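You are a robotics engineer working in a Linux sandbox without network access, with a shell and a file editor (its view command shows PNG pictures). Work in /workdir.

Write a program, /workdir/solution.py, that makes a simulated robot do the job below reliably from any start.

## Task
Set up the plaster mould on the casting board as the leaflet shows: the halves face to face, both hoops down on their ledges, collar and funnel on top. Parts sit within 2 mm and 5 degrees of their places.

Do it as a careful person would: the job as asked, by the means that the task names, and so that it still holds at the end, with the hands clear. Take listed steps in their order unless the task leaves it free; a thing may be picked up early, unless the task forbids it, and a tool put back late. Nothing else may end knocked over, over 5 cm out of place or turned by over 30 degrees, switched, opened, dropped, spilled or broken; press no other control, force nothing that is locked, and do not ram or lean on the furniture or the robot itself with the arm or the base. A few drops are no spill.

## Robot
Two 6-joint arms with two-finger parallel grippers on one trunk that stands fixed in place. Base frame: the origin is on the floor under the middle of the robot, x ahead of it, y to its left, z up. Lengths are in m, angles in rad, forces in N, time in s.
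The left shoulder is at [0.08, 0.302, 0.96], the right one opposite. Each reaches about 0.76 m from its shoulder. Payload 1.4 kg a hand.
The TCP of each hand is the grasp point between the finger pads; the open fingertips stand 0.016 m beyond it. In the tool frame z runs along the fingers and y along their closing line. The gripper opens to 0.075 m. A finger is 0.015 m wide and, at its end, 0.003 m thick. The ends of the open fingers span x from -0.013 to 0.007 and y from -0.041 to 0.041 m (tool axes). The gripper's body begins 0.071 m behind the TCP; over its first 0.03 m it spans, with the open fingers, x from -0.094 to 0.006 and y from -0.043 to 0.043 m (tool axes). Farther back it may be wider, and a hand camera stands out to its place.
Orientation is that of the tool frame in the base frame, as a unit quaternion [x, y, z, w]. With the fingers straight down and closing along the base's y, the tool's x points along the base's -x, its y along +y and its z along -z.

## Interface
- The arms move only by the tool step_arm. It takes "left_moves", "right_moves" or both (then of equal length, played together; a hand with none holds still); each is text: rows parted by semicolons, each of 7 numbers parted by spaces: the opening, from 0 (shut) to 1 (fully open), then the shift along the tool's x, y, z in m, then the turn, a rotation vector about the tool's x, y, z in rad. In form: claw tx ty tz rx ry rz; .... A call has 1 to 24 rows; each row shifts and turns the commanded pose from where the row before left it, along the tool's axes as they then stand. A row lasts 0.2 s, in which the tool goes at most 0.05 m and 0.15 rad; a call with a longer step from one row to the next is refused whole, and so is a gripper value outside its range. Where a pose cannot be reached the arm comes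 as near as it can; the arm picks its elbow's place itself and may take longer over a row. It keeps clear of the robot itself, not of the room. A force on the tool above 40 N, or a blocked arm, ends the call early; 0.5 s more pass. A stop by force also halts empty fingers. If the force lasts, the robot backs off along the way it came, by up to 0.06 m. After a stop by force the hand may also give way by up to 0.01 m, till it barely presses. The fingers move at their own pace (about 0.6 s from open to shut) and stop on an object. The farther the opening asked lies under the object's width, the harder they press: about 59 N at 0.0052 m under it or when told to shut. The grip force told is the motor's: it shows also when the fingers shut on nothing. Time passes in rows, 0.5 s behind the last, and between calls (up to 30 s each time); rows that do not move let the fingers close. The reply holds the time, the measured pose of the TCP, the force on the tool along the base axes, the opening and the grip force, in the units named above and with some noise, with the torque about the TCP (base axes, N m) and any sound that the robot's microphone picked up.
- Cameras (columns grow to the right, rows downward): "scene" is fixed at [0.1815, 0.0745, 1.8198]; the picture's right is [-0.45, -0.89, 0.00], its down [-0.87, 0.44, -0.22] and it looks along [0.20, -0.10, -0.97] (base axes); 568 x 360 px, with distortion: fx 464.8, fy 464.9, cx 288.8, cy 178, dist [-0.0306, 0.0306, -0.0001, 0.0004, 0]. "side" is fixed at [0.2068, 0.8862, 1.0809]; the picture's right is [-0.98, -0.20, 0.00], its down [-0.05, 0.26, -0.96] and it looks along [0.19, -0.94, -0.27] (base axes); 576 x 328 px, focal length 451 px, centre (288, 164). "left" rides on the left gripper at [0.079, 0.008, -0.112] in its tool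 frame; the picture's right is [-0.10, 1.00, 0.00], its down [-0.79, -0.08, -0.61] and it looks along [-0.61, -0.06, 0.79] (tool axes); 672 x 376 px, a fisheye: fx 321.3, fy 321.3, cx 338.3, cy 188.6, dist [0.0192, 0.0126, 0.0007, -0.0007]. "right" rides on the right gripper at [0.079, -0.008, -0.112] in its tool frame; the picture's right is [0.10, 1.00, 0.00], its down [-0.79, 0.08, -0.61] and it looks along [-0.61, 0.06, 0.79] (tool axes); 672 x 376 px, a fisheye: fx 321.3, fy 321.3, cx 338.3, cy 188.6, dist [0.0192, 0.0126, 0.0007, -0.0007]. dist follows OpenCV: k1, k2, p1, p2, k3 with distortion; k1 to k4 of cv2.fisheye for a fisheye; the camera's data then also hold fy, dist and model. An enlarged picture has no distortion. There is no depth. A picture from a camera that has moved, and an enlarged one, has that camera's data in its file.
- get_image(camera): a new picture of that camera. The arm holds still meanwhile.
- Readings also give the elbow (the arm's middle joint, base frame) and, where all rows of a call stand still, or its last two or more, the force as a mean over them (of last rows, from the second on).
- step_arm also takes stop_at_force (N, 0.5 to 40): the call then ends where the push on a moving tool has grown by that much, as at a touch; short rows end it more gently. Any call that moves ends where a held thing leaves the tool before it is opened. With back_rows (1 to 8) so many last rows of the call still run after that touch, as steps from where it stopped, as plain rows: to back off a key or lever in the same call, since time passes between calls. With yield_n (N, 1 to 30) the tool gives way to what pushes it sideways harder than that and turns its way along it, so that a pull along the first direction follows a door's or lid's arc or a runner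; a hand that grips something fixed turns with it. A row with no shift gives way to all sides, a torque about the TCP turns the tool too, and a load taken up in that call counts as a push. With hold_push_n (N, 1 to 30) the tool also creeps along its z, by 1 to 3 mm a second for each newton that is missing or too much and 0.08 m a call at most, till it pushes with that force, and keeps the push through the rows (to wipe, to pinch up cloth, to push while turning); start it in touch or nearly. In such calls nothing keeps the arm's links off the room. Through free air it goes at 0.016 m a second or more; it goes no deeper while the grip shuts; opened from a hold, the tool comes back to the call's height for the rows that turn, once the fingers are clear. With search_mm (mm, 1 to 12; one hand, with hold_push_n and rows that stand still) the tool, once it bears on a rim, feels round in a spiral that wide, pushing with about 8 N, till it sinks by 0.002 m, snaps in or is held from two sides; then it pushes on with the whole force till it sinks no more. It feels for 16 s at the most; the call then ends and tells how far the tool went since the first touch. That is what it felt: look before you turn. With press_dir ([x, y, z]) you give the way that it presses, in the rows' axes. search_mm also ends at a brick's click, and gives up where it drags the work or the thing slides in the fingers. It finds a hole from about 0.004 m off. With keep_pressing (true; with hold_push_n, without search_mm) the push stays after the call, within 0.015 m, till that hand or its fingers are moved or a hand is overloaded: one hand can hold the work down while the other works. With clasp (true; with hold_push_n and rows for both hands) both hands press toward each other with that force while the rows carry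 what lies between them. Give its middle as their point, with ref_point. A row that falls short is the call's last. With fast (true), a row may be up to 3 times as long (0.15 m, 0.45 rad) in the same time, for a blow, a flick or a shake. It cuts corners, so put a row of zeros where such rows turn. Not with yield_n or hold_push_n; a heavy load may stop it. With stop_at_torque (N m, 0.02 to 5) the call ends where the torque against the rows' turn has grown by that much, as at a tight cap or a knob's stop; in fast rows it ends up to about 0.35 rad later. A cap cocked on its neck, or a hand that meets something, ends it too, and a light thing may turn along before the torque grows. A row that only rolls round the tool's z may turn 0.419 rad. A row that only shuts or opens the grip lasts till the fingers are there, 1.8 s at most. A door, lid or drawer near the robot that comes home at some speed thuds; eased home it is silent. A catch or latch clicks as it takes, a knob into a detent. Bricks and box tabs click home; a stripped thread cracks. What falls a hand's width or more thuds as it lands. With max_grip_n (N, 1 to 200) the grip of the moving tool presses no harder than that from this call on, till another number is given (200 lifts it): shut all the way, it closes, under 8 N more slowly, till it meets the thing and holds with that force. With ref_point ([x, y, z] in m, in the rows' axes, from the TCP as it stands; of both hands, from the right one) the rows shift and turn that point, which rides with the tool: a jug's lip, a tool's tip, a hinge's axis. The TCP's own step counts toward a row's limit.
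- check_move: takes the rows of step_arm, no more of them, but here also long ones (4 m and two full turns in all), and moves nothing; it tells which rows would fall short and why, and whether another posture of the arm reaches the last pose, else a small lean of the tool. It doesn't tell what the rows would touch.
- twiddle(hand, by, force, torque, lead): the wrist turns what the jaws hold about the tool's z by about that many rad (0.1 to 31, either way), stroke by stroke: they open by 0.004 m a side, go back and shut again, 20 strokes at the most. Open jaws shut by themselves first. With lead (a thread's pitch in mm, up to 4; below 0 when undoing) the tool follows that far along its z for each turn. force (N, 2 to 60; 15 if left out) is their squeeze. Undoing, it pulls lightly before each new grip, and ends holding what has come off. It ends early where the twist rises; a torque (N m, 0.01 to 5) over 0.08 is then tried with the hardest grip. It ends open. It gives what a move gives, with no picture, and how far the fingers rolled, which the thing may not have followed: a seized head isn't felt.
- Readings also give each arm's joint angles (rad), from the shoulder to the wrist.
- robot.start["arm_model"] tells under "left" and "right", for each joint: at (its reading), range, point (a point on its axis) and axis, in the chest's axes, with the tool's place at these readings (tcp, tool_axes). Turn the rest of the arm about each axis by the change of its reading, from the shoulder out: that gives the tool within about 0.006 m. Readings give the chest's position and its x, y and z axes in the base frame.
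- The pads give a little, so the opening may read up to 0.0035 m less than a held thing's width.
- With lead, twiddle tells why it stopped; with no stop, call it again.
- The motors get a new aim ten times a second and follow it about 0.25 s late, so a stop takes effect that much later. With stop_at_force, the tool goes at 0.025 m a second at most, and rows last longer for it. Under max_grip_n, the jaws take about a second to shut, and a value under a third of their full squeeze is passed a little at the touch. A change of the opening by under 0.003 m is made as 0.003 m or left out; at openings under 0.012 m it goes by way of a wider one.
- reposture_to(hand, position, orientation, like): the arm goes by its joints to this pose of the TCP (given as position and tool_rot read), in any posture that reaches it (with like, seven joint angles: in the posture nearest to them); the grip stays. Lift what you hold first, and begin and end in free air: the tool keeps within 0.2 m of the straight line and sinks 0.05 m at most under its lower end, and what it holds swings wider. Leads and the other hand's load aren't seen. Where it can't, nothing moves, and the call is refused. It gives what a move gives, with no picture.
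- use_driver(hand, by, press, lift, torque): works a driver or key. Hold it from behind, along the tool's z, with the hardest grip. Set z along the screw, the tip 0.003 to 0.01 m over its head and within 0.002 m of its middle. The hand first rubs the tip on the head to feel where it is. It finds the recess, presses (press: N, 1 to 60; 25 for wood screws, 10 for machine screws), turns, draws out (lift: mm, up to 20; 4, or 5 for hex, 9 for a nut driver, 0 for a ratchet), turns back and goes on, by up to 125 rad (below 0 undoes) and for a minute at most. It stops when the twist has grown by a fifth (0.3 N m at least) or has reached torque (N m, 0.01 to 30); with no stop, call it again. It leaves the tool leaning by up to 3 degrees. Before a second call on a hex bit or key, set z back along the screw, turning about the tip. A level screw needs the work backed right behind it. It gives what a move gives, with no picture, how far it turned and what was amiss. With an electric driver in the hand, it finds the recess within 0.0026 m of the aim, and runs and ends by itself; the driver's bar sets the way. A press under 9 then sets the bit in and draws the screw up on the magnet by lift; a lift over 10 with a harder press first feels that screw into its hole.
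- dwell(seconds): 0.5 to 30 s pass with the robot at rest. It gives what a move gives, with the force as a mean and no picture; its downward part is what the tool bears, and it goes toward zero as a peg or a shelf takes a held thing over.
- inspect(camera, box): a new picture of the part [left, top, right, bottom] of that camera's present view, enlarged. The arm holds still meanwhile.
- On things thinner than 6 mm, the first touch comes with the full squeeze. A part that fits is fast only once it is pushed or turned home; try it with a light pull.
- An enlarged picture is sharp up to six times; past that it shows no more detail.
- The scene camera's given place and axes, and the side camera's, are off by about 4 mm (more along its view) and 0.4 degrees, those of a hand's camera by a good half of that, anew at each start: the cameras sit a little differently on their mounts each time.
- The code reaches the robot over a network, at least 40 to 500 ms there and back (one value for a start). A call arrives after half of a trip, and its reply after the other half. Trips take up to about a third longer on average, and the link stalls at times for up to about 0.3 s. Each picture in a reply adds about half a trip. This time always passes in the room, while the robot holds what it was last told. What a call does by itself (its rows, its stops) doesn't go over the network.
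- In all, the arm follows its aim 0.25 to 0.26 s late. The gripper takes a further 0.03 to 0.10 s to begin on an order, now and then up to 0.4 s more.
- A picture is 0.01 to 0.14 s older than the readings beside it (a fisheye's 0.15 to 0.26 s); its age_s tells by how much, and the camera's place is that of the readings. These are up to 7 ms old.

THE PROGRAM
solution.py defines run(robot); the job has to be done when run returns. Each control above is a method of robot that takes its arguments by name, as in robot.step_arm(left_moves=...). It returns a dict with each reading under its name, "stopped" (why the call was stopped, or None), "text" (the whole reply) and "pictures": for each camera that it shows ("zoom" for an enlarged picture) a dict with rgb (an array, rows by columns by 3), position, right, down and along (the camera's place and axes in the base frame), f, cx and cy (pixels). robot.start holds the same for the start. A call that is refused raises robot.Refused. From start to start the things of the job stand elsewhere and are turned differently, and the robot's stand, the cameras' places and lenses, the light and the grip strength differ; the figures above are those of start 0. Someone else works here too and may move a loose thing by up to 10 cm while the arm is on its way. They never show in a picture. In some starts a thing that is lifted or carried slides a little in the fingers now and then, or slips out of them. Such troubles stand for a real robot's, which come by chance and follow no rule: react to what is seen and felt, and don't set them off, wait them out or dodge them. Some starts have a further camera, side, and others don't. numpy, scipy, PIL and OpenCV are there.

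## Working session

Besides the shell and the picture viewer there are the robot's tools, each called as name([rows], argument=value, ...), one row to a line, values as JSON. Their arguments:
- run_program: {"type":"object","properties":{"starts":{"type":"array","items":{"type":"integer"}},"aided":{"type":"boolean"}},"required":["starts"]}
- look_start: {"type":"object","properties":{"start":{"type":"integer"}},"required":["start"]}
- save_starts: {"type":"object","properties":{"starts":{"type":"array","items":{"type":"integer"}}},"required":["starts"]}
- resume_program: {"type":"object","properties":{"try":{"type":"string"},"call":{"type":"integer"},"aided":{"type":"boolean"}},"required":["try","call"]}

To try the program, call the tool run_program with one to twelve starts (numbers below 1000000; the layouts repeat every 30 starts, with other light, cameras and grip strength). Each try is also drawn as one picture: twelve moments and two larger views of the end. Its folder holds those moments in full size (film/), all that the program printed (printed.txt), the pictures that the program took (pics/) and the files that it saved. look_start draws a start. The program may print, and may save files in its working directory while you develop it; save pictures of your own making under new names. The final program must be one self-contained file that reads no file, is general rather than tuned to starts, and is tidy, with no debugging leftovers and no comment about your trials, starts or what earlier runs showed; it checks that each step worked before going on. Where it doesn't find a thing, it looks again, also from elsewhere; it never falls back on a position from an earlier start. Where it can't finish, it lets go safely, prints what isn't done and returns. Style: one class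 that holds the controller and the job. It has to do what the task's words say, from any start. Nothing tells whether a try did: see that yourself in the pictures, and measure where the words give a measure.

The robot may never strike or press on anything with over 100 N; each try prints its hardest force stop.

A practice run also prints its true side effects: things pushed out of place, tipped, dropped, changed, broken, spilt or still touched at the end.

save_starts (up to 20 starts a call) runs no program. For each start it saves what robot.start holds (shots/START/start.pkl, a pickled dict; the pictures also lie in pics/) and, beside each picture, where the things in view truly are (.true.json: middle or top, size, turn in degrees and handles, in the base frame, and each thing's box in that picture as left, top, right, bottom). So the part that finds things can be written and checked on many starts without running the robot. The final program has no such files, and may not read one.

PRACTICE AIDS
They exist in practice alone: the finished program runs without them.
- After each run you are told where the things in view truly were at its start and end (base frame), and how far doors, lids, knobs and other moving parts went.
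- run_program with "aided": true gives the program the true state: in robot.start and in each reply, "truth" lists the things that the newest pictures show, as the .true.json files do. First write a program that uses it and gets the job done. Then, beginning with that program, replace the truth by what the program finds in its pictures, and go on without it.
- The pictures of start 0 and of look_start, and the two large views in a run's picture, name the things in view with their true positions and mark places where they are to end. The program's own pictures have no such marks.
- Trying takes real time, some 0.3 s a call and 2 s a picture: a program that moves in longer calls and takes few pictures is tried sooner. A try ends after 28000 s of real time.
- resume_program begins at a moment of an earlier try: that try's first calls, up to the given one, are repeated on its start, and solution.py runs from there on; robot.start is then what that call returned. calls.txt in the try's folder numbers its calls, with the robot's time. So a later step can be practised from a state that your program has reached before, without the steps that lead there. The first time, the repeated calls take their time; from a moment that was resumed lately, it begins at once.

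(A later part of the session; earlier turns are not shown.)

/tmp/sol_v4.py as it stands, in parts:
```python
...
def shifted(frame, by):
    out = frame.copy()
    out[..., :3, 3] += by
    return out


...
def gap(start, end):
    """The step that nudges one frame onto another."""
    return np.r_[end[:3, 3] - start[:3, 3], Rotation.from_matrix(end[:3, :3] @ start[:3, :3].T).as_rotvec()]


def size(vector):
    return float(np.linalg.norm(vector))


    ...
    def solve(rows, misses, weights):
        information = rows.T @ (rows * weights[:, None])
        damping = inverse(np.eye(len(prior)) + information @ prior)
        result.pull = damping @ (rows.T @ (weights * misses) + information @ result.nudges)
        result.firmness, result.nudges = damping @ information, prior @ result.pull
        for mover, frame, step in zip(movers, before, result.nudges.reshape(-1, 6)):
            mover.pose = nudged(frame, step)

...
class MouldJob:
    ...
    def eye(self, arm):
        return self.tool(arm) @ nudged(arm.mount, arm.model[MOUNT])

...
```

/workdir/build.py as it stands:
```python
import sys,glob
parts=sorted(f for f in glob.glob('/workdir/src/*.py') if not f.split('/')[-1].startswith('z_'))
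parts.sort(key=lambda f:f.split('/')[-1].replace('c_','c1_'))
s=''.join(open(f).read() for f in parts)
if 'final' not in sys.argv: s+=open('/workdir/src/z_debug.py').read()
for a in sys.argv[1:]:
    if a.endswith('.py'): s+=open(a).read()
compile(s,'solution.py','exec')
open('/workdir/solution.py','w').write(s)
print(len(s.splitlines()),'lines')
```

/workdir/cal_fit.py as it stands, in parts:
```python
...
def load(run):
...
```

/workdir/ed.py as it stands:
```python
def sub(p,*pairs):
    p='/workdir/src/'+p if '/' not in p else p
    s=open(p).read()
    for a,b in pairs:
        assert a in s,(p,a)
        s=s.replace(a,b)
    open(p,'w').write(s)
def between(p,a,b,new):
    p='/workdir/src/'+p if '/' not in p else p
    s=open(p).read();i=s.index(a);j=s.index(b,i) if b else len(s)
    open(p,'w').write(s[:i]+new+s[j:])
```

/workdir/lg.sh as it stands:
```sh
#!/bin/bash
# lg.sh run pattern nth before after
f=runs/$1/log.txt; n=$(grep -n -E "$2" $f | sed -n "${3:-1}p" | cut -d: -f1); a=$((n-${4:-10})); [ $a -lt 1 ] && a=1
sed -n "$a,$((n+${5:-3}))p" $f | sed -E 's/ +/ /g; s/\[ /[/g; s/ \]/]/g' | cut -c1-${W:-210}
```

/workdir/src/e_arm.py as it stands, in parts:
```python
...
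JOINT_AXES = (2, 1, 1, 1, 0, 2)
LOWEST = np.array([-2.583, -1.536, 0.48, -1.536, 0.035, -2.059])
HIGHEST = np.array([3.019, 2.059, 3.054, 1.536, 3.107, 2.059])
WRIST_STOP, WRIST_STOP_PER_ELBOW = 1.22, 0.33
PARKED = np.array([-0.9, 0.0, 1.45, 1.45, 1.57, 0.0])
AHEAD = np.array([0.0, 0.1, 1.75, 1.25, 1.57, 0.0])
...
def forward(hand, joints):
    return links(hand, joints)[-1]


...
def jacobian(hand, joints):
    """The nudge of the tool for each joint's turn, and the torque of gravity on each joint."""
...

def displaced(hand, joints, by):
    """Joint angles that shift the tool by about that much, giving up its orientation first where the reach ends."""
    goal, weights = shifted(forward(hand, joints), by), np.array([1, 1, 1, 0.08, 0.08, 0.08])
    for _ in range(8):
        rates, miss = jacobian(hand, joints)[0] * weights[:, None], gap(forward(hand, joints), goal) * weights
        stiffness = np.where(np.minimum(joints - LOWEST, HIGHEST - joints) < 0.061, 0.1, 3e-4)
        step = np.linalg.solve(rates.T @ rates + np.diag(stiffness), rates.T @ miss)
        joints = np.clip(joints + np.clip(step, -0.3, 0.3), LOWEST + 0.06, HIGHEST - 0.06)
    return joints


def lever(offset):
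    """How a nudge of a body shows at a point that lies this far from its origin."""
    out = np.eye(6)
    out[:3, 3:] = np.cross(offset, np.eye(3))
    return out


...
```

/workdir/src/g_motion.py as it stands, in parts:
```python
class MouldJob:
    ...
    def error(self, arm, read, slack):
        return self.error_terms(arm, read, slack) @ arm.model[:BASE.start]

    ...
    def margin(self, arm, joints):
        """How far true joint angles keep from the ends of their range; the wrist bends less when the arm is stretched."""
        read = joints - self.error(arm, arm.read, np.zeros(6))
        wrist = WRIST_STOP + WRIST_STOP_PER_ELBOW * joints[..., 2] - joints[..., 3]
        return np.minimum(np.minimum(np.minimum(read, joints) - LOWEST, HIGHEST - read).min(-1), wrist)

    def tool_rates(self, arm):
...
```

```bash
cd /workdir && python3 - <<'E'
from ed import *
between('e_arm.py','def displaced(hand','def lever(','''def wrist_stop(joints):
    """The wrist bends less when the arm is stretched."""
    return 1.22 + 0.33 * joints[..., 2]


def displaced(hand, joints, by):
    """Joint angles that shift the tool by about that much, giving up its orientation first where the reach ends."""
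    goal, weights = shifted(forward(hand, joints), by), np.array([1, 1, 1, 0.08, 0.08, 0.08])
    start, low, high = joints, np.minimum(LOWEST + 0.06, joints), np.maximum(HIGHEST - 0.06, joints)
    for _ in range(8):
        high[3] = min(max(HIGHEST[3] - 0.06, start[3]), wrist_stop(joints))
        rates, miss = jacobian(hand, joints)[0] * weights[:, None], gap(forward(hand, joints), goal) * weights
        stiffness = np.where(np.minimum(joints - low, high - joints) < 0.001, 0.1, 3e-4)
        step = np.linalg.solve(rates.T @ rates + np.diag(stiffness), rates.T @ miss)
        joints = np.clip(joints + np.clip(step, -0.3, 0.3), low, high)
    return joints


''')
sub('e_arm.py',("WRIST_STOP, WRIST_STOP_PER_ELBOW = 1.22, 0.33\n",""))
sub('g_motion.py',('''        """How far true joint angles keep from the ends of their range; the wrist bends less when the arm is stretched."""
        read = joints - self.error(arm, arm.read, np.zeros(6))
        wrist = WRIST_STOP + WRIST_STOP_PER_ELBOW * joints[..., 2] - joints[..., 3]
        return np.minimum(np.minimum(np.minimum(read, joints) - LOWEST, HIGHEST - read).min(-1), wrist)
''','''        """How far true joint angles keep from the ends of their range."""
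        read = joints - self.error(arm, arm.read, np.zeros(6))
        margins = np.minimum(np.minimum(read, joints) - LOWEST, HIGHEST - read)
        return np.minimum(margins.min(-1), wrist_stop(joints) - joints[..., 3])
'''))
E
python3 build.py final && python3 - <<'E'
import sys
sys.path.insert(0,'/tmp');sys.path.insert(0,'/workdir')
import sol_v4 as A, solution as B, numpy as np
np.set_printoptions(suppress=True,precision=3,linewidth=200)
for q in ([0.15,1.0,0.75,1.3,1.45,1.7],[0.15,1.05,0.62,1.36,1.45,1.7],[0.3,1.1,0.52,1.0,1.2,0.7],[0.3,0.8,1.3,0.9,1.5,0.2],[-0.9,0,1.45,1.5,1.57,0]):
    q=np.array(q)
    for by in (0.008,0.06,0.15):
        for M in (A,B):
            r=M.displaced('left',q,by*B.UP);print(by,r[1:4],B.gap(B.forward('left',q),B.forward('left',r))/[.001,.001,.001,B.DEG,B.DEG,B.DEG],end=' | ')
        print()
E
```

```text
1853 lines
0.008 [1.005 0.709 1.336] [-0.003  0.     7.999 -0.002 -0.007  0.002] | 0.008 [1.005 0.709 1.336] [-0.003  0.     7.999 -0.002 -0.007  0.002] | 
0.06 [0.986 0.543 1.476] [-0.624  0.06  59.504 -0.639 -2.421  0.61 ] | 0.06 [1.007 0.54  1.403] [16.004 -2.283 52.977 -0.973 -5.622  0.422] | 
0.15 [0.817 0.54  1.476] [ -3.218   0.287 146.812  -3.63  -11.642   3.055] | 0.15 [0.973 0.54  1.404] [17.705 -2.551 71.296 -1.91  -7.138  2.456] | 
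0.008 [1.062 0.565 1.402] [-0.017  0.002  7.993 -0.009 -0.04   0.012] | 0.008 [1.062 0.565 1.402] [-0.017  0.002  7.993 -0.009 -0.04   0.012] | 
0.06 [0.974 0.54  1.445] [-1.873  0.245 58.923 -1.052 -3.84   1.184] | 0.06 [1.024 0.54  1.401] [ 6.977 -1.03  35.166 -0.835 -3.572  0.841] | 
0.15 [0.807 0.54  1.443] [ -5.597   0.669 145.386  -4.182 -12.751   3.869] | 0.15 [0.803 0.551 1.398] [ -0.068  -0.542 147.281  -4.036 -15.397   0.571] | 
0.008 [1.076 0.54  0.991] [-0.31   0.081  7.85  -0.288 -0.567  0.309] | 0.008 [1.085 0.52  1.004] [-0.241  0.063  7.885 -0.225 -0.444  0.242] | 
0.06 [0.984 0.54  1.007] [-2.024  0.524 58.778 -2.149 -3.824  2.044] | 0.06 [0.993 0.52  1.02 ] [-1.952  0.505 58.836 -2.081 -3.706  1.98 ] | 
0.15 [0.837 0.54  0.984] [ -5.294   1.349 145.6    -7.086 -10.742   5.533] | 0.15 [0.847 0.52  0.997] [ -5.22    1.329 145.709  -7.009 -10.636   5.475] | 
0.008 [0.79  1.284 0.926] [-0.  0.  8. -0. -0.  0.] | 0.008 [0.79  1.284 0.926] [-0.  0.  8. -0. -0.  0.] | 
0.06 [0.749 1.146 1.105] [-0.  0. 60. -0. -0.  0.] | 0.06 [0.749 1.146 1.105] [-0.  0. 60. -0. -0.  0.] | 
0.15 [0.785 0.724 1.476] [ -0.135   0.032 149.765  -0.288  -0.814   0.078] | 0.15 [0.792 0.711 1.466] [  4.534  -1.406 149.766  -0.555  -1.707   0.063] | 
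0.008 [-0.035  1.458  1.476] [ 0.487  0.612  6.769  2.315 -1.838  0.002] | 0.008 [-0.016  1.435  1.5  ] [ 0.278  0.349  7.26   1.359 -1.079  0.001] | 
0.06 [-0.114  1.345  1.476] [ 2.285  2.872 55.144 10.891 -8.648  0.01 ] | 0.06 [-0.095  1.322  1.5  ] [ 2.051  2.578 55.413 10.008 -7.947  0.009] | 
0.15 [-0.168  1.088  1.476] [  4.16    5.226 141.143  24.835 -19.729   0.022] | 0.15 [-0.15   1.063  1.5  ] [  3.936   4.944 141.1    24.123 -19.163   0.021] | 
```

```bash
cd /workdir && python3 - <<'E'
from ed import *
between('e_arm.py','def wrist_stop(','def lever(','''def displaced(hand, joints, by):
    """Joint angles that shift the tool by about that much, giving up its orientation first where the reach ends."""
    goal, weights = shifted(forward(hand, joints), by), np.array([1, 1, 1, 0.08, 0.08, 0.08])
    bounds = np.maximum(BOUNDS - 0.06, LIMITS @ joints)
    for _ in range(10):
        room = bounds - LIMITS @ joints
        rates = np.r_[jacobian(hand, joints)[0] * weights[:, None], 3 * LIMITS[room < 0]]
        miss = np.r_[gap(forward(hand, joints), goal) * weights, 3 * room[room < 0]]
        step = np.linalg.solve(rates.T @ rates + 3e-4 * np.eye(6), rates.T @ miss)
        joints = joints + step / max(size(step) / 0.4, 1)
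    return joints


''')
between('e_arm.py','LOWEST =','PARKED =','''# The joints' range is LIMITS @ joints <= BOUNDS; the last row lets the wrist bend less when the arm is stretched.
LIMITS = np.r_[-np.eye(6), np.eye(6), [[0, 0, -0.33, 1, 0, 0]]]
BOUNDS = np.array([2.583, 1.536, -0.48, 1.536, -0.035, 2.059, 3.019, 2.059, 3.054, 1.536, 3.107, 2.059, 1.22])
''')
sub('g_motion.py',('''        margins = np.minimum(np.minimum(read, joints) - LOWEST, HIGHEST - read)
        return np.minimum(margins.min(-1), wrist_stop(joints) - joints[..., 3])
''','''        return (BOUNDS - np.maximum(read @ LIMITS.T, joints @ LIMITS.T)).min(-1)
'''))
E
grep -n "LOWEST\|HIGHEST" src/*.py; python3 build.py final && python3 - <<'E'
import sys,pickle,glob
sys.path.insert(0,'/tmp');sys.path.insert(0,'/workdir')
import sol_v4 as A, solution as B, numpy as np
np.set_printoptions(suppress=True,precision=3,linewidth=200)
U=np.array([.001,.001,.001,B.DEG,B.DEG,B.DEG])
for q in ([0.15,1.0,0.75,1.3,1.45,1.7],[0.15,1.05,0.62,1.36,1.45,1.7],[0.3,1.1,0.52,1.0,1.2,0.7],[0.3,0.8,1.3,0.9,1.5,0.2],[-0.9,0,1.45,1.5,1.57,0]):
    q=np.array(q)
    for by in (0.008,0.06,0.15):
        for M in (A,B):
            r=M.displaced('left',q,by*B.UP);print(by,r[1:4],(B.gap(B.forward('left',q),B.forward('left',r))/U).round(1),end=' | ')
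        print()
Q=[]
for f in sorted(glob.glob('runs/030*/lags.pkl')):
    Q+=[(l['hand'],l['now']) for l in pickle.load(open(f,'rb'))]
rng=np.random.default_rng(0);out=[]
for i in rng.choice(len(Q),700):
    h,q=Q[i];by=np.r_[rng.choice([0,-0.1,-0.2]),0,rng.choice([0.008,0.06,0.15,0.25])];row=[]
    for M in (A,B):
        r=M.displaced(h,q,by);g=B.gap(B.shifted(B.forward(h,q),by),B.forward(h,r))/U
        row+=[B.size(g[:3]),B.size(g[3:]),(B.LIMITS@r-np.maximum(B.BOUNDS-.06,B.LIMITS@q)).max()]
    out.append(row)
print(np.percentile(out,[50,90,99,100],axis=0))
E
```

```text
1848 lines
0.008 [1.005 0.709 1.336] [-0.  0.  8. -0. -0.  0.] | 0.008 [1.005 0.709 1.336] [-0.  0.  8. -0. -0.  0.] | 
0.06 [0.986 0.543 1.476] [-0.6  0.1 59.5 -0.6 -2.4  0.6] | 0.06 [0.917 0.68  1.384] [-1.3  0.1 59.2 -1.  -3.7  1. ] | 
0.15 [0.817 0.54  1.476] [ -3.2   0.3 146.8  -3.6 -11.6   3.1] | 0.15 [0.746 0.678 1.384] [ -3.9   0.3 146.4  -4.1 -12.9   3.3] | 
0.008 [1.062 0.565 1.402] [-0.  0.  8. -0. -0.  0.] | 0.008 [1.034 0.621 1.365] [-0.2  0.   7.9 -0.1 -0.6  0.2] | 
0.06 [0.974 0.54  1.445] [-1.9  0.2 58.9 -1.1 -3.8  1.2] | 0.06 [0.921 0.644 1.373] [-1.7  0.2 58.9 -1.4 -5.   1.3] | 
0.15 [0.807 0.54  1.443] [ -5.6   0.7 145.4  -4.2 -12.8   3.9] | 0.15 [0.758 0.636 1.37 ] [ -4.3   0.4 146.1  -4.5 -14.2   3.7] | 
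0.008 [1.076 0.54  0.991] [-0.3  0.1  7.8 -0.3 -0.6  0.3] | 0.008 [1.085 0.52  1.004] [-0.2  0.1  7.9 -0.2 -0.4  0.2] | 
0.06 [0.984 0.54  1.007] [-2.   0.5 58.8 -2.1 -3.8  2. ] | 0.06 [0.993 0.52  1.019] [-1.9  0.5 59.1 -2.1 -3.8  2. ] | 
0.15 [0.837 0.54  0.984] [ -5.3   1.3 145.6  -7.1 -10.7   5.5] | 0.15 [0.846 0.52  0.996] [ -5.1   1.3 146.5  -7.1 -10.8   5.5] | 
0.008 [0.79  1.284 0.926] [-0.  0.  8. -0. -0.  0.] | 0.008 [0.79  1.284 0.926] [-0.  0.  8. -0. -0.  0.] | 
0.06 [0.749 1.146 1.105] [-0.  0. 60. -0. -0.  0.] | 0.06 [0.749 1.146 1.105] [-0.  0. 60. -0. -0.  0.] | 
0.15 [0.785 0.724 1.476] [ -0.1   0.  149.8  -0.3  -0.8   0.1] | 0.15 [0.743 0.798 1.423] [ -0.6   0.2 149.4  -0.7  -1.9   0.2] | 
0.008 [-0.035  1.458  1.476] [ 0.5  0.6  6.8  2.3 -1.8  0. ] | 0.008 [-0.017  1.437  1.5  ] [ 0.   0.   7.2  1.3 -1.1  0. ] | 
0.06 [-0.114  1.345  1.476] [ 2.3  2.9 55.1 10.9 -8.6  0. ] | 0.06 [-0.105  1.334  1.5  ] [ 0.4  0.4 54.5  9.9 -7.9  0. ] | 
0.15 [-0.168  1.088  1.476] [  4.2   5.2 141.1  24.8 -19.7   0. ] | 0.15 [-0.166  1.087  1.5  ] [  1.3   1.6 138.   23.7 -18.9   0. ] | 
[[ 0.     0.001 -0.257  0.     0.    -0.257]
 [ 7.464 17.79   0.029  7.732 17.896  0.   ]
 [15.496 47.096  0.13  19.962 47.305  0.   ]
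 [34.153 52.041  0.138 24.882 50.889  0.001]]
```

```bash
cd /workdir && python3 build.py
```

```text
2013 lines
```

run_program(starts=[103])

```text
start 103: the program ran to its end; ended at 657 s after 425 calls; force stops 0; side effects: none; picture: runs/032_start103/film.png
truly, at the start (base frame, m): casting board middle [0.563, 0.16, 0.763], turned 91.0 degrees; plaster mould foot middle [0.381, 0.31, 0.763], turned 77.0 degrees; plaster mould half middle [0.52, -0.068, 0.793], turned -150.0 degrees; plaster mould half middle [0.624, -0.06, 0.793], turned -91.0 degrees; blue mould hoop middle [0.483, 0.32, 0.757], turned -93.0 degrees; red mould hoop middle [0.615, 0.307, 0.757], turned -79.0 degrees; plaster mould collar middle [0.417, 0.177, 0.76], turned -167.0 degrees; yellow funnel middle [0.404, 0.013, 0.781], turned -68.0 degrees; funnel holder middle [0.404, 0.013, 0.76], turned -68.0 degrees
truly, at the end (base frame, m): casting board middle [0.563, 0.16, 0.763], turned 91.0 degrees; plaster mould foot middle [0.563, 0.16, 0.783], turned 90.0 degrees; plaster mould half middle [0.563, 0.136, 0.833], turned -89.0 degrees; plaster mould half middle [0.563, 0.184, 0.833], turned 91.0 degrees; blue mould hoop middle [0.563, 0.161, 0.815], turned 90.0 degrees; red mould hoop middle [0.563, 0.161, 0.849], turned -89.0 degrees; plaster mould collar middle [0.563, 0.16, 0.88], turned 91.0 degrees; yellow funnel middle [0.562, 0.16, 0.9], turned -47.0 degrees
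Trouble: the red caught on its way down.
The mould is set up.
```

```bash
cd /workdir && grep -E "PLAN|TROUBLE|SEATED|offsets|seat check" runs/032_start103/log.txt | sed -E 's/ +/ /g' | cut -c1-200; ./lg.sh 032_start103 TROUBLE 1 14 3
```

```text
[ 7.1] PLAN foot left cost 2.2 lean -6 width 58 grip [ 0.84 0. 21.96] spot None 0.3s
[ 78.0] seat check 265/0.96 [-0.17 -0.31 0. 0. 0. -0.21]
[ 78.0] SEATED foot
[ 78.0] PLAN half left cost 9.2 lean 30 width 42 grip [ -3.05 -20. 72.93] spot None 0.3s
[ 135.6] seat check 299/0.94 [-0.03 -0.22 0. 0. 0. 0.05]
[ 135.6] SEATED half
[ 135.6] PLAN half right cost 23.2 lean 42 width 42 grip [ -3.05 -21.35 71.95] spot (array([0.45, 0.1 ]), -105) 0.4s
[ 197.4] PLAN half left cost 3.2 lean 30 width 46 grip [-4. -0. 72.93] spot None 0.0s
[ 284.6] seat check 312/0.95 [ 0.49 -0.51 0. 0. 0. -0.17]
[ 284.6] SEATED half
[ 284.6] PLAN blue left cost 3.1 lean 36 width 59 grip [-4.7 0. 21.47] spot None 0.3s
[ 381.2] seat check 262/0.95 [-0.54 0.8 0. 0. 0. 0.46]
[ 381.2] SEATED blue
[ 381.2] PLAN red left cost 19.1 lean 24 width 3 grip [44.08 3.25 21.81] spot (array([0.55, 0.33]), 60) 0.6s
[ 428.3] PLAN red left cost 3.4 lean 36 width 53 grip [ 4.7 -0. 21.47] spot None 0.1s
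[ 481.6] TROUBLE the red caught on its way down 
[ 523.5] seat check 163/0.65 [-0.09 -0.35 0. 0. 0. 0. ]
[ 523.5] SEATED red
[ 523.5] PLAN collar left cost 4.5 lean 42 width 46 grip [-5.35 0. 19.95] spot None 0.1s
[ 596.4] seat check 223/0.98 [0.12 0.76 0. 0. 0. 0.32]
[ 596.4] SEATED collar
[ 596.4] PLAN funnel left cost 1.3 lean 24 width 52 grip [-2.3 2.3 49.31] spot None 0.3s
[ 649.8] seat check 134/0.85 [-0.8 0.51 0. 0. 0. -0.03]
[ 649.8] SEATED funnel
[ 657.3] left offsets [ 0.49 0.68 -0.4 4.81 1.72 -0.33] base [18.14 6.21 -3.51 -0.08 -0.88 0.32] mount [-0.06 -1.43 -1.32 0.06 0.04 0.12] drag [1.22 1.09 0.98 1.03 1.35 0.65]
[ 657.3] right offsets [ 0.15 0.26 0.07 4.01 -0.03 -0.38] base [19.8 6.82 -1.87 -0.11 -0.94 0.14] mount [-1.23 1.41 -0.17 -0.11 0.13 -0.07] drag [1.12 0.98 0.89 0.78 1.2 1.15]
[447.0] look#64 1.0s tool [0.01 -0.17 -0.03 -0.01 0. -0.01] doubt 0.7 board:117/0.88 blue:17/0.85 red:470/0.97
[448.7] settle 1.3 -> 0.5 in 1 [-0.05 -0.09 1.31 -0.1 0.06 -0.01]
[455.2] look#65 1.2s tool [0.09 -0.02 0.09 -0. -0.02 0.] doubt 0.7 board:87/0.88 foot:19/0.50 half:73/0.92 blue:109/0.97 red*:400/0.92 slid [-0.05 -0.18 -0.26 0.67 -0.21 -0.19]
[455.2] picked width 52.1 force 30.9 in-hand off [-0.06 -0.18 0.16 0.67 -0.21 -0.18]
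[455.2] PLACE red 0
[462.5] look#66 1.3s tool [-0.4 -0.02 -0.57 0.01 0.11 -0.04] doubt 0.5 board:108/0.97 half:163/0.94 half:95/0.96 red*:352/0.93 collar:17/0.80 funnel:72/0.88 slid [-0.13 -0.01 0.07 0.06 -0.14 -0.]
[464.8] settle 3.2 -> 1.6 in 1 [1.15 0.91 1.11 -0.15 0.19 0.35]
[467.8] lower 46->32 (0.0 1.0 -0.5) (0.6 -0.8 4.5) [0.01 -0.32 -0.04] j3 0.87
[469.0] look#67 1.7s tool [-0.02 -0.24 -0.26 -0.02 0.02 -0.01] doubt 0.4 board:123/0.98 half:142/0.89 half:51/0.73 blue:75/0.96 red*:286/0.91 collar:24/0.70 funnel:60/0.87 slid [-0.02 -0.01 0.01 0.03 -0.04 -0.0
[473.4] settle 2.1 -> 1.5 in 3 [-0.79 -0.1 -3.14 0.19 0.23 -0.13]
[474.7] look#68 1.1s tool [0.06 -0.15 0.74 -0.04 -0.07 -0.01] doubt 0.4 board:112/0.97 half:166/0.96 half:106/0.97 red*:359/0.94 collar:19/0.73 funnel:61/0.83 slid [0.02 -0. 0.01 0.01 0.02 -0.]
[476.7] settle 1.8 -> 0.6 in 1 [-0.4 -0.19 -1.06 0.11 0.05 -0.13]
[478.0] look#69 1.1s tool [-0.17 0. -0.39 0. 0.06 -0.] doubt 0.4 board:117/0.97 half:149/0.89 half:89/0.90 blue:28/0.90 red*:348/0.93 collar:22/0.72 funnel:61/0.84 slid [0.07 -0. -0.02 0.01 0.07 0.]
[481.6] lower 32->2 (-0.2 0.2 -2.3) (-0.6 0.4 -6.4) [0.07 0.24 0.14] j3 0.89
[481.6] TROUBLE the red caught on its way down 
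[481.6] ^^^ widths [0.0521, 0.0636] tool [[0.566, 0.174, 0.89], [0.244, -0.503, 1.07]]
[485.7] look#70 1.3s tool [-0.6 0.11 -1.37 0.05 0.25 0.] doubt 0.6 board:53/0.93 half:68/0.90 half:56/0.95 red*:335/0.91 funnel:61/0.84 slid [-0.06 -0. 0.03 0.01 -0. 0.01]
[485.7] PLACE red 0
```

View /workdir/runs/032_start103/film.png

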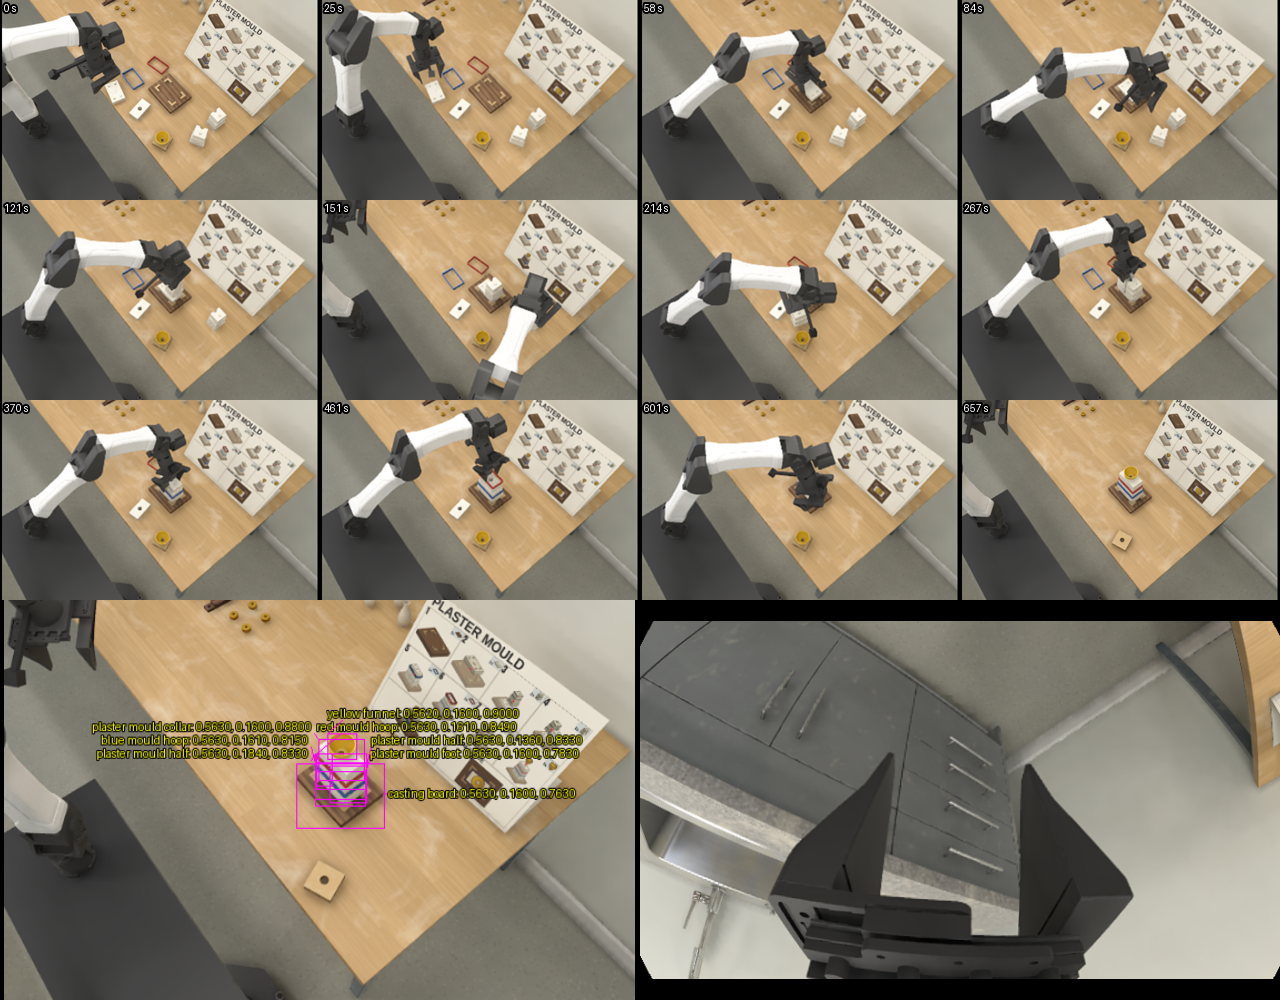

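run_program(starts=[84,85,86,87,88,89,90,91,92,93,108,112])

```text
start 84: the program ran to its end; ended at 546 s after 289 calls; force stops 0; side effects: none; picture: runs/033_start84/film.png
truly, at the start (base frame, m): casting board middle [0.474, -0.043, 0.763], turned -163.0 degrees; plaster mould foot middle [0.395, 0.112, 0.763], turned -117.0 degrees; plaster mould half middle [0.313, -0.049, 0.793], turned -140.0 degrees; plaster mould half middle [0.504, -0.269, 0.793], turned 77.0 degrees; blue mould hoop middle [0.298, 0.157, 0.757], turned -90.0 degrees; red mould hoop middle [0.43, 0.27, 0.757], turned 117.0 degrees; plaster mould collar middle [0.417, -0.275, 0.76], turned 105.0 degrees; yellow funnel middle [0.308, -0.198, 0.781], turned -112.0 degrees; funnel holder middle [0.308, -0.198, 0.76], turned -112.0 degrees; plaster mould leaflet middle [0.721, 0.015, 0.883], turned -87.0 degrees
truly, at the end (base frame, m): casting board middle [0.474, -0.043, 0.763], turned -163.0 degrees; plaster mould foot middle [0.474, -0.043, 0.783], turned -163.0 degrees; plaster mould half middle [0.451, -0.05, 0.833], turned -163.0 degrees; plaster mould half middle [0.497, -0.036, 0.833], turned 17.0 degrees; blue mould hoop middle [0.474, -0.043, 0.815], turned -163.0 degrees; red mould hoop middle [0.473, -0.043, 0.849], turned -163.0 degrees; plaster mould collar middle [0.474, -0.043, 0.88], turned -163.0 degrees; yellow funnel middle [0.473, -0.044, 0.9], turned 171.0 degrees
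The mould is set up.

start 85: the program ran to its end; ended at 546 s after 343 calls; force stops 0; side effects: none; picture: runs/033_start85/film.png
truly, at the start (base frame, m): casting board middle [0.36, -0.059, 0.763], turned -138.0 degrees; plaster mould foot middle [0.544, 0.127, 0.763], turned 54.0 degrees; plaster mould half middle [0.558, -0.236, 0.793], turned -178.0 degrees; plaster mould half middle [0.455, -0.207, 0.793], turned 118.0 degrees; blue mould hoop middle [0.346, 0.134, 0.757], turned -113.0 degrees; red mould hoop middle [0.525, -0.029, 0.757], turned 12.0 degrees; plaster mould collar middle [0.317, -0.319, 0.76], turned -39.0 degrees; yellow funnel middle [0.365, -0.222, 0.781], turned -77.0 degrees; funnel holder middle [0.365, -0.222, 0.76], turned -77.0 degrees
truly, at the end (base frame, m): casting board middle [0.36, -0.059, 0.763], turned -138.0 degrees; plaster mould foot middle [0.36, -0.059, 0.783], turned -138.0 degrees; plaster mould half middle [0.342, -0.075, 0.833], turned -138.0 degrees; plaster mould half middle [0.378, -0.043, 0.833], turned 42.0 degrees; blue mould hoop middle [0.359, -0.059, 0.815], turned -138.0 degrees; red mould hoop middle [0.359, -0.059, 0.849], turned 42.0 degrees; plaster mould collar middle [0.36, -0.06, 0.88], turned 42.0 degrees; yellow funnel middle [0.359, -0.06, 0.9], turned -126.0 degrees; funnel holder middle [0.363, -0.222, 0.76], turned -77.0 degrees
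The mould is set up.

start 86: the program ran to its end; ended at 555 s after 428 calls; force stops 0; side effects: none; picture: runs/033_start86/film.png
truly, at the start (base frame, m): casting board middle [0.534, 0.084, 0.763], turned 6.0 degrees; plaster mould foot middle [0.365, 0.23, 0.763], turned 23.0 degrees; plaster mould half middle [0.564, -0.076, 0.793], turned 99.0 degrees; plaster mould half middle [0.353, 0.043, 0.793], turned 69.0 degrees; blue mould hoop middle [0.566, 0.243, 0.757], turned -99.0 degrees; red mould hoop middle [0.587, 0.361, 0.757], turned 98.0 degrees; plaster mould collar middle [0.43, -0.177, 0.76], turned 179.0 degrees; yellow funnel middle [0.352, -0.05, 0.781], turned -77.0 degrees; funnel holder middle [0.352, -0.05, 0.76], turned -77.0 degrees
truly, at the end (base frame, m): casting board middle [0.534, 0.084, 0.763], turned 6.0 degrees; plaster mould foot middle [0.535, 0.084, 0.783], turned 6.0 degrees; plaster mould half middle [0.559, 0.086, 0.833], turned 6.0 degrees; plaster mould half middle [0.511, 0.081, 0.833], turned -174.0 degrees; blue mould hoop middle [0.535, 0.083, 0.815], turned 6.0 degrees; red mould hoop middle [0.534, 0.083, 0.849], turned 6.0 degrees; plaster mould collar middle [0.534, 0.084, 0.88], turned -174.0 degrees; yellow funnel middle [0.534, 0.084, 0.9], turned -53.0 degrees
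Trouble: the foot caught on its way down.
The mould is set up.

start 87: the program ran to its end; ended at 529 s after 382 calls; force stops 0; side effects: none; picture: runs/033_start87/film.png
truly, at the start (base frame, m): casting board middle [0.434, -0.004, 0.763], turned 5.0 degrees; plaster mould foot middle [0.322, 0.275, 0.763], turned -13.0 degrees; plaster mould half middle [0.4, -0.231, 0.793], turned -60.0 degrees; plaster mould half middle [0.577, -0.277, 0.793], turned 3.0 degrees; blue mould hoop middle [0.273, 0.154, 0.757], turned -83.0 degrees; red mould hoop middle [0.461, 0.178, 0.757], turned 71.0 degrees; plaster mould collar middle [0.266, 0.02, 0.76], turned 57.0 degrees; yellow funnel middle [0.252, -0.183, 0.781], turned -89.0 degrees; funnel holder middle [0.252, -0.183, 0.76], turned -89.0 degrees; plaster mould leaflet middle [0.694, 0.027, 0.883], turned -83.0 degrees
truly, at the end (base frame, m): casting board middle [0.434, -0.004, 0.763], turned 5.0 degrees; plaster mould foot middle [0.433, -0.004, 0.783], turned 4.0 degrees; plaster mould half middle [0.457, -0.002, 0.833], turned 4.0 degrees; plaster mould half middle [0.409, -0.006, 0.833], turned -176.0 degrees; blue mould hoop middle [0.433, -0.004, 0.815], turned -176.0 degrees; red mould hoop middle [0.434, -0.004, 0.849], turned 4.0 degrees; plaster mould collar middle [0.433, -0.004, 0.88], turned -176.0 degrees; yellow funnel middle [0.433, -0.004, 0.9], turned -43.0 degrees; brass thumb nut middle [0.52, 0.517, 0.757], turned 90.0 degrees
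Trouble: the foot caught on its way down.
The mould is set up.

start 88: the program ran to its end; ended at 582 s after 442 calls; force stops 0; side effects: none; picture: runs/033_start88/film.png
truly, at the start (base frame, m): casting board middle [0.521, -0.079, 0.763], turned -86.0 degrees; plaster mould foot middle [0.418, 0.087, 0.763], turned 97.0 degrees; plaster mould half middle [0.422, -0.323, 0.793], turned 53.0 degrees; plaster mould half middle [0.626, -0.24, 0.793], turned -3.0 degrees; blue mould hoop middle [0.548, 0.186, 0.757], turned 19.0 degrees; red mould hoop middle [0.592, 0.089, 0.757], turned -165.0 degrees; plaster mould collar middle [0.539, -0.269, 0.76], turned -88.0 degrees; yellow funnel middle [0.404, -0.192, 0.781], turned -82.0 degrees; funnel holder middle [0.404, -0.192, 0.76], turned -82.0 degrees; brass thumb nut middle [0.67, 0.467, 0.757], turned 90.0 degrees
truly, at the end (base frame, m): casting board middle [0.521, -0.079, 0.763], turned -86.0 degrees; plaster mould foot middle [0.521, -0.079, 0.783], turned 93.0 degrees; plaster mould half middle [0.519, -0.055, 0.833], turned 94.0 degrees; plaster mould half middle [0.522, -0.103, 0.833], turned -86.0 degrees; blue mould hoop middle [0.521, -0.079, 0.815], turned -87.0 degrees; red mould hoop middle [0.521, -0.079, 0.849], turned -86.0 degrees; plaster mould collar middle [0.52, -0.079, 0.88], turned -86.0 degrees; yellow funnel middle [0.52, -0.079, 0.9], turned -157.0 degrees
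Trouble: the foot caught on its way down.
Trouble: the blue caught on its way down.
The mould is set up.

start 89: the program ran to its end; ended at 524 s after 374 calls; force stops 0; side effects: none; picture: runs/033_start89/film.png
truly, at the start (base frame, m): casting board middle [0.389, 0.044, 0.763], turned -124.0 degrees; plaster mould foot middle [0.439, 0.336, 0.763], turned 113.0 degrees; plaster mould half middle [0.516, -0.11, 0.793], turned -91.0 degrees; plaster mould half middle [0.491, -0.208, 0.793], turned 97.0 degrees; blue mould hoop middle [0.466, 0.216, 0.757], turned -91.0 degrees; red mould hoop middle [0.552, 0.096, 0.757], turned -93.0 degrees; plaster mould collar middle [0.387, -0.207, 0.76], turned 145.0 degrees; yellow funnel middle [0.41, -0.11, 0.781], turned -106.0 degrees; funnel holder middle [0.41, -0.11, 0.76], turned -106.0 degrees
truly, at the end (base frame, m): casting board middle [0.389, 0.044, 0.763], turned -124.0 degrees; plaster mould foot middle [0.389, 0.044, 0.783], turned 56.0 degrees; plaster mould half middle [0.402, 0.064, 0.833], turned 56.0 degrees; plaster mould half middle [0.375, 0.024, 0.833], turned -124.0 degrees; blue mould hoop middle [0.389, 0.044, 0.815], turned 56.0 degrees; red mould hoop middle [0.389, 0.044, 0.849], turned -124.0 degrees; plaster mould collar middle [0.388, 0.044, 0.88], turned -124.0 degrees; yellow funnel middle [0.388, 0.044, 0.9], turned -152.0 degrees
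Trouble: the blue caught on its way down.
Trouble: the red isn't where it was.
The mould is set up.

start 90: the program ran to its end; ended at 484 s after 343 calls; force stops 0; side effects: none; picture: runs/033_start90/film.png
truly, at the start (base frame, m): casting board middle [0.44, 0.13, 0.763], turned -90.0 degrees; plaster mould foot middle [0.302, 0.095, 0.763], turned -19.0 degrees; plaster mould half middle [0.555, 0.213, 0.793], turned 57.0 degrees; plaster mould half middle [0.556, -0.019, 0.793], turned -53.0 degrees; blue mould hoop middle [0.308, 0.292, 0.757], turned -67.0 degrees; red mould hoop middle [0.565, 0.351, 0.757], turned -82.0 degrees; plaster mould collar middle [0.427, -0.03, 0.76], turned 154.0 degrees; yellow funnel middle [0.299, -0.016, 0.781], turned -105.0 degrees; funnel holder middle [0.299, -0.016, 0.76], turned -105.0 degrees
truly, at the end (base frame, m): casting board middle [0.44, 0.13, 0.763], turned -90.0 degrees; plaster mould foot middle [0.439, 0.13, 0.783], turned -90.0 degrees; plaster mould half middle [0.439, 0.107, 0.833], turned -90.0 degrees; plaster mould half middle [0.439, 0.154, 0.833], turned 90.0 degrees; blue mould hoop middle [0.44, 0.131, 0.815], turned -90.0 degrees; red mould hoop middle [0.44, 0.13, 0.849], turned -90.0 degrees; plaster mould collar middle [0.44, 0.13, 0.88], turned 90.0 degrees; yellow funnel middle [0.44, 0.13, 0.9], turned -58.0 degrees
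Trouble: the half isn't where it was.
The mould is set up.

start 91: the program ran to its end; ended at 625 s after 412 calls; force stops 0; side effects: none; picture: runs/033_start91/film.png
truly, at the start (base frame, m): casting board middle [0.475, 0.056, 0.763], turned -44.0 degrees; plaster mould foot middle [0.217, 0.155, 0.763], turned 121.0 degrees; plaster mould half middle [0.34, 0.026, 0.793], turned 122.0 degrees; plaster mould half middle [0.631, 0.071, 0.793], turned -151.0 degrees; blue mould hoop middle [0.354, 0.161, 0.757], turned -37.0 degrees; red mould hoop middle [0.45, 0.232, 0.757], turned 27.0 degrees; plaster mould collar middle [0.576, -0.155, 0.76], turned 70.0 degrees; yellow funnel middle [0.456, -0.08, 0.781], turned -37.0 degrees; funnel holder middle [0.456, -0.08, 0.76], turned -37.0 degrees; plaster mould leaflet middle [0.668, 0.285, 0.883], turned -42.0 degrees
truly, at the end (base frame, m): casting board middle [0.475, 0.056, 0.763], turned -44.0 degrees; plaster mould foot middle [0.475, 0.056, 0.783], turned 135.0 degrees; plaster mould half middle [0.458, 0.073, 0.833], turned 135.0 degrees; plaster mould half middle [0.492, 0.04, 0.833], turned -45.0 degrees; blue mould hoop middle [0.474, 0.057, 0.815], turned -45.0 degrees; red mould hoop middle [0.475, 0.056, 0.849], turned -45.0 degrees; plaster mould collar middle [0.474, 0.056, 0.88], turned 135.0 degrees; yellow funnel middle [0.474, 0.056, 0.9], turned -24.0 degrees; brass thumb nut middle [0.179, 0.556, 0.757], turned 135.0 degrees; brass thumb nut middle [0.221, 0.599, 0.757], turned 135.0 degrees; short frame rail middle [0.111, 0.667, 0.757], turned -135.0 degrees; short frame rail middle [0.066, 0.712, 0.757], turned 45.0 degrees; unfired bud vase middle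 [0.488, 0.686, 0.788], turned -45.0 degrees; long frame rail middle [0.151, 0.815, 0.757], turned 135.0 degrees
Trouble: the half faces another way than it seemed.
Trouble: the half faces another way than it seemed.
Trouble: the half isn't where it was.
The mould is set up.

start 92: the program ran to its end; ended at 563 s after 347 calls; force stops 0; side effects: none; picture: runs/033_start92/film.png
truly, at the start (base frame, m): casting board middle [0.487, 0.174, 0.763], turned -89.0 degrees; plaster mould foot middle [0.356, 0.103, 0.763], turned -129.0 degrees; plaster mould half middle [0.546, 0.025, 0.793], turned -33.0 degrees; plaster mould half middle [0.516, -0.09, 0.793], turned -62.0 degrees; blue mould hoop middle [0.531, 0.403, 0.757], turned 11.0 degrees; red mould hoop middle [0.605, 0.184, 0.757], turned -92.0 degrees; plaster mould collar middle [0.389, -0.118, 0.76], turned -74.0 degrees; yellow funnel middle [0.363, -0.016, 0.781], turned -96.0 degrees; funnel holder middle [0.363, -0.016, 0.76], turned -96.0 degrees
truly, at the end (base frame, m): casting board middle [0.487, 0.174, 0.763], turned -89.0 degrees; plaster mould foot middle [0.487, 0.174, 0.783], turned -89.0 degrees; plaster mould half middle [0.487, 0.15, 0.833], turned -89.0 degrees; plaster mould half middle [0.486, 0.198, 0.833], turned 91.0 degrees; blue mould hoop middle [0.487, 0.174, 0.815], turned -89.0 degrees; red mould hoop middle [0.487, 0.174, 0.849], turned 91.0 degrees; plaster mould collar middle [0.486, 0.174, 0.88], turned -89.0 degrees; yellow funnel middle [0.486, 0.174, 0.9], turned -69.0 degrees
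Trouble: the foot isn't where it was.
The mould is set up.

start 93: the program ran to its end; ended at 560 s after 358 calls; force stops 0; side effects: none; picture: runs/033_start93/film.png
truly, at the start (base frame, m): casting board middle [0.482, -0.064, 0.763], turned 15.0 degrees; plaster mould foot middle [0.351, 0.171, 0.763], turned 41.0 degrees; plaster mould half middle [0.547, -0.2, 0.793], turned 84.0 degrees; plaster mould half middle [0.626, -0.26, 0.793], turned 19.0 degrees; blue mould hoop middle [0.484, 0.134, 0.757], turned -67.0 degrees; red mould hoop middle [0.605, 0.105, 0.757], turned -157.0 degrees; plaster mould collar middle [0.454, -0.209, 0.76], turned -122.0 degrees; yellow funnel middle [0.349, -0.228, 0.781], turned -99.0 degrees; funnel holder middle [0.349, -0.228, 0.76], turned -99.0 degrees; brass thumb nut middle [0.62, 0.467, 0.757], turned 90.0 degrees
truly, at the end (base frame, m): casting board middle [0.482, -0.064, 0.763], turned 15.0 degrees; plaster mould foot middle [0.482, -0.065, 0.783], turned 15.0 degrees; plaster mould half middle [0.505, -0.059, 0.833], turned 15.0 degrees; plaster mould half middle [0.458, -0.071, 0.833], turned -165.0 degrees; blue mould hoop middle [0.481, -0.065, 0.815], turned 15.0 degrees; red mould hoop middle [0.481, -0.065, 0.849], turned -165.0 degrees; plaster mould collar middle [0.481, -0.065, 0.88], turned -165.0 degrees; yellow funnel middle [0.481, -0.065, 0.9], turned -171.0 degrees; funnel holder middle [0.349, -0.228, 0.76], turned -99.0 degrees
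Trouble: the red caught on its way down.
The mould is set up.

start 108: the program ran to its end; ended at 780 s after 529 calls; force stops 0; side effects: none; picture: runs/033_start108/film.png
truly, at the start (base frame, m): casting board middle [0.606, 0.141, 0.763], turned -70.0 degrees; plaster mould foot middle [0.517, 0.457, 0.763], turned -73.0 degrees; plaster mould half middle [0.468, 0.094, 0.793], turned -179.0 degrees; plaster mould half middle [0.566, -0.004, 0.793], turned -19.0 degrees; blue mould hoop middle [0.583, 0.331, 0.757], turned -93.0 degrees; red mould hoop middle [0.425, 0.24, 0.757], turned 99.0 degrees; plaster mould collar middle [0.476, -0.127, 0.76], turned 131.0 degrees; yellow funnel middle [0.418, 0.001, 0.781], turned -64.0 degrees; funnel holder middle [0.418, 0.001, 0.76], turned -64.0 degrees
truly, at the end (base frame, m): casting board middle [0.606, 0.141, 0.763], turned -70.0 degrees; plaster mould foot middle [0.606, 0.14, 0.783], turned 111.0 degrees; plaster mould half middle [0.597, 0.162, 0.833], turned 111.0 degrees; plaster mould half middle [0.614, 0.117, 0.833], turned -69.0 degrees; blue mould hoop middle [0.606, 0.139, 0.815], turned 111.0 degrees; red mould hoop middle [0.606, 0.14, 0.849], turned 111.0 degrees; plaster mould collar middle [0.605, 0.14, 0.88], turned 111.0 degrees; yellow funnel middle [0.605, 0.14, 0.9], turned -71.0 degrees
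Trouble: the left arm stopped short: stopped in row 6 (left hand): the held thing left the tool; the commanded pose is now the measured one.
Trouble: the foot isn't where it was.
Trouble: the blue caught on its way down.
Trouble: the blue caught on its way down.
The mould is set up.

start 112: the program ran to its end; ended at 787 s after 577 calls; force stops 0; side effects: none; picture: runs/033_start112/film.png
truly, at the start (base frame, m): casting board middle [0.651, 0.073, 0.763], turned 5.0 degrees; plaster mould foot middle [0.475, 0.128, 0.763], turned -176.0 degrees; plaster mould half middle [0.464, 0.041, 0.793], turned -155.0 degrees; plaster mould half middle [0.623, -0.109, 0.793], turned -64.0 degrees; blue mould hoop middle [0.494, 0.296, 0.757], turned 156.0 degrees; red mould hoop middle [0.691, 0.268, 0.757], turned -142.0 degrees; plaster mould collar middle [0.524, -0.161, 0.76], turned 21.0 degrees; yellow funnel middle [0.484, -0.063, 0.781], turned -75.0 degrees; funnel holder middle [0.484, -0.063, 0.76], turned -75.0 degrees
truly, at the end (base frame, m): casting board middle [0.651, 0.073, 0.763], turned 5.0 degrees; plaster mould foot middle [0.652, 0.073, 0.783], turned -175.0 degrees; plaster mould half middle [0.628, 0.071, 0.833], turned -175.0 degrees; plaster mould half middle [0.676, 0.075, 0.833], turned 5.0 degrees; blue mould hoop middle [0.652, 0.073, 0.815], turned 5.0 degrees; red mould hoop middle [0.651, 0.073, 0.849], turned -175.0 degrees; plaster mould collar middle [0.651, 0.073, 0.88], turned 4.0 degrees; yellow funnel middle [0.651, 0.073, 0.9], turned -59.0 degrees
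Trouble: the right arm stopped short: stopped in row 8 (right hand): the held thing left the tool; the commanded pose is now the measured one.
Trouble: the half caught on its way down.
Trouble: the blue caught on its way down.
Trouble: the blue caught on its way down.
Trouble: the blue caught on its way down.
The mould is set up.
```

```bash
cd /workdir && ls runs/033_start108 | grep -v -E "^(o|s)[0-9]" ; for r in runs/033_*; do grep -B3 "TROUBLE.*caught" $r/log.txt | grep -E "lower|TROUBLE|settle" | sed -E 's/ +/ /g; s/\[ /[/g' | cut -c1-170 | sed "s/^/${r:14} /"; done
```

```text
calls.txt
film
film.png
lags.pkl
log.txt
pics
printed.txt
solution.py
108 [411.6] settle 2.5 -> 0.6 in 1 [-0.3 0.07 1.09 0.13 0.13 -0.16]
108 [416.2] lower 38->2 (-1.6 0.3 -3.0) (-0.3 0.1 -6.9) [0.19 0.22 -0.2 ] j3 0.84
108 [416.2] TROUBLE the blue caught on its way down 
108 [445.7] settle 1.1 -> 0.4 in 2 [0.01 -0.13 -0.05 -0.07 -0.47 0.14]
108 [450.4] lower 38->2 (-2.6 0.2 -2.5) (-2.4 1.2 -8.1) [0.46 0.49 -0.03] j3 0.82
108 [450.4] TROUBLE the blue caught on its way down 
112 [325.5] lower 40->10 (-0.4 1.1 1.2) (1.2 1.0 0.8) (-0.0 0.1 -0.8) (-0.5 1.2 -0.5) (-0.4 0.3 -0.9) [0.09 0.28 0.04] j3 1.04
112 [328.1] lower 10->2 (-2.9 1.2 -7.7) [0.47 0.86 -0.25] j3 1.04
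112 [328.1] TROUBLE the half caught on its way down 
112 [404.1] settle 2.8 -> 0.4 in 2 [0.07 0.34 -0.03 -0.02 0.18 -0.01]
112 [406.7] lower 38->2 (-2.0 -0.3 -6.5) [0.22 0.54 -0.06] j3 0.81
112 [406.7] TROUBLE the blue caught on its way down 
112 [426.9] settle 1.4 -> 0.4 in 3 [-0.04 -0.28 -0.6 0.2 -0.14 -0.02]
112 [431.0] lower 38->2 (-0.8 -1.1 -1.6) (-1.4 0.0 -6.7) [0.02 0.39 -0.05] j3 0.81
112 [431.0] TROUBLE the blue caught on its way down 
112 [461.8] settle 1.5 -> 1.6 in 3 [1.24 -0.38 2.35 -0.25 -0.18 -0.26]
112 [467.0] lower 38->2 (-0.5 0.7 -0.7) (-0.6 -0.6 -2.4) (-0.3 0.5 -3.6) (-1.0 0.5 -6.5) [0.1 0.43 0.07] j3 0.84
112 [467.0] TROUBLE the blue caught on its way down 
86 [69.0] settle 2.9 -> 2.7 in 3 [-2.24 0.93 -3. 0.01 0.58 0.01]
86 [74.0] settle 3.1 -> 3.0 in 3 [-2.57 0.84 -3.38 -0.13 0.38 -0.06]
86 [74.0] TROUBLE the foot caught on its way down 
87 [77.4] settle 3.2 -> 2.6 in 3 [-2.2 0.31 -3.56 -0.13 -0.07 0.15]
87 [82.9] settle 3.0 -> 3.1 in 3 [-2.52 0.91 -3.87 -0.18 -0.06 0.21]
87 [82.9] TROUBLE the foot caught on its way down 
88 [77.2] settle 3.2 -> 3.1 in 3 [-2.67 -1.11 -2.41 -0.28 0.59 -0. ]
88 [82.4] settle 3.4 -> 3.5 in 3 [-2.85 -1.5 -3.25 -0.26 0.5 -0.13]
88 [82.4] TROUBLE the foot caught on its way down 
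88 [354.5] lower 78->38 (0.1 0.6 0.9) (1.5 -0.0 1.8) (2.4 -1.2 8.0) (-1.8 0.5 -3.5) (-0.7 -0.8 0.5) (1.4 0.4 1.3) [-0.06 -0.1 0.1 ] j3 0.82
88 [358.6] lower 38->2 (-0.5 0.5 -4.4) (-0.9 1.0 -7.2) [0.28 0.43 0.11] j3 0.84
88 [358.6] TROUBLE the blue caught on its way down 
89 [266.3] settle 1.1 -> 0.7 in 3 [-0.55 0.1 -0.59 -0.24 0.15 -0.2 ]
89 [270.4] lower 38->2 (-1.5 2.0 -1.8) (-1.5 1.9 -7.3) [0.3 0.49 -0.03] j3 1.43
89 [270.4] TROUBLE the blue caught on its way down 
93 [393.4] settle 1.3 -> 0.8 in 3 [0.17 -0.69 0.96 0.05 -0. -0.05]
93 [402.9] lower 32->2 (-0.3 0.2 -1.8) (-0.2 0.1 -2.1) (0.2 -0.4 -0.2) (-0.5 0.2 -2.0) (-0.6 0.3 -7.1) [0.06 0.08 -0.05] j3 0.87
93 [402.9] TROUBLE the red caught on its way down 
```

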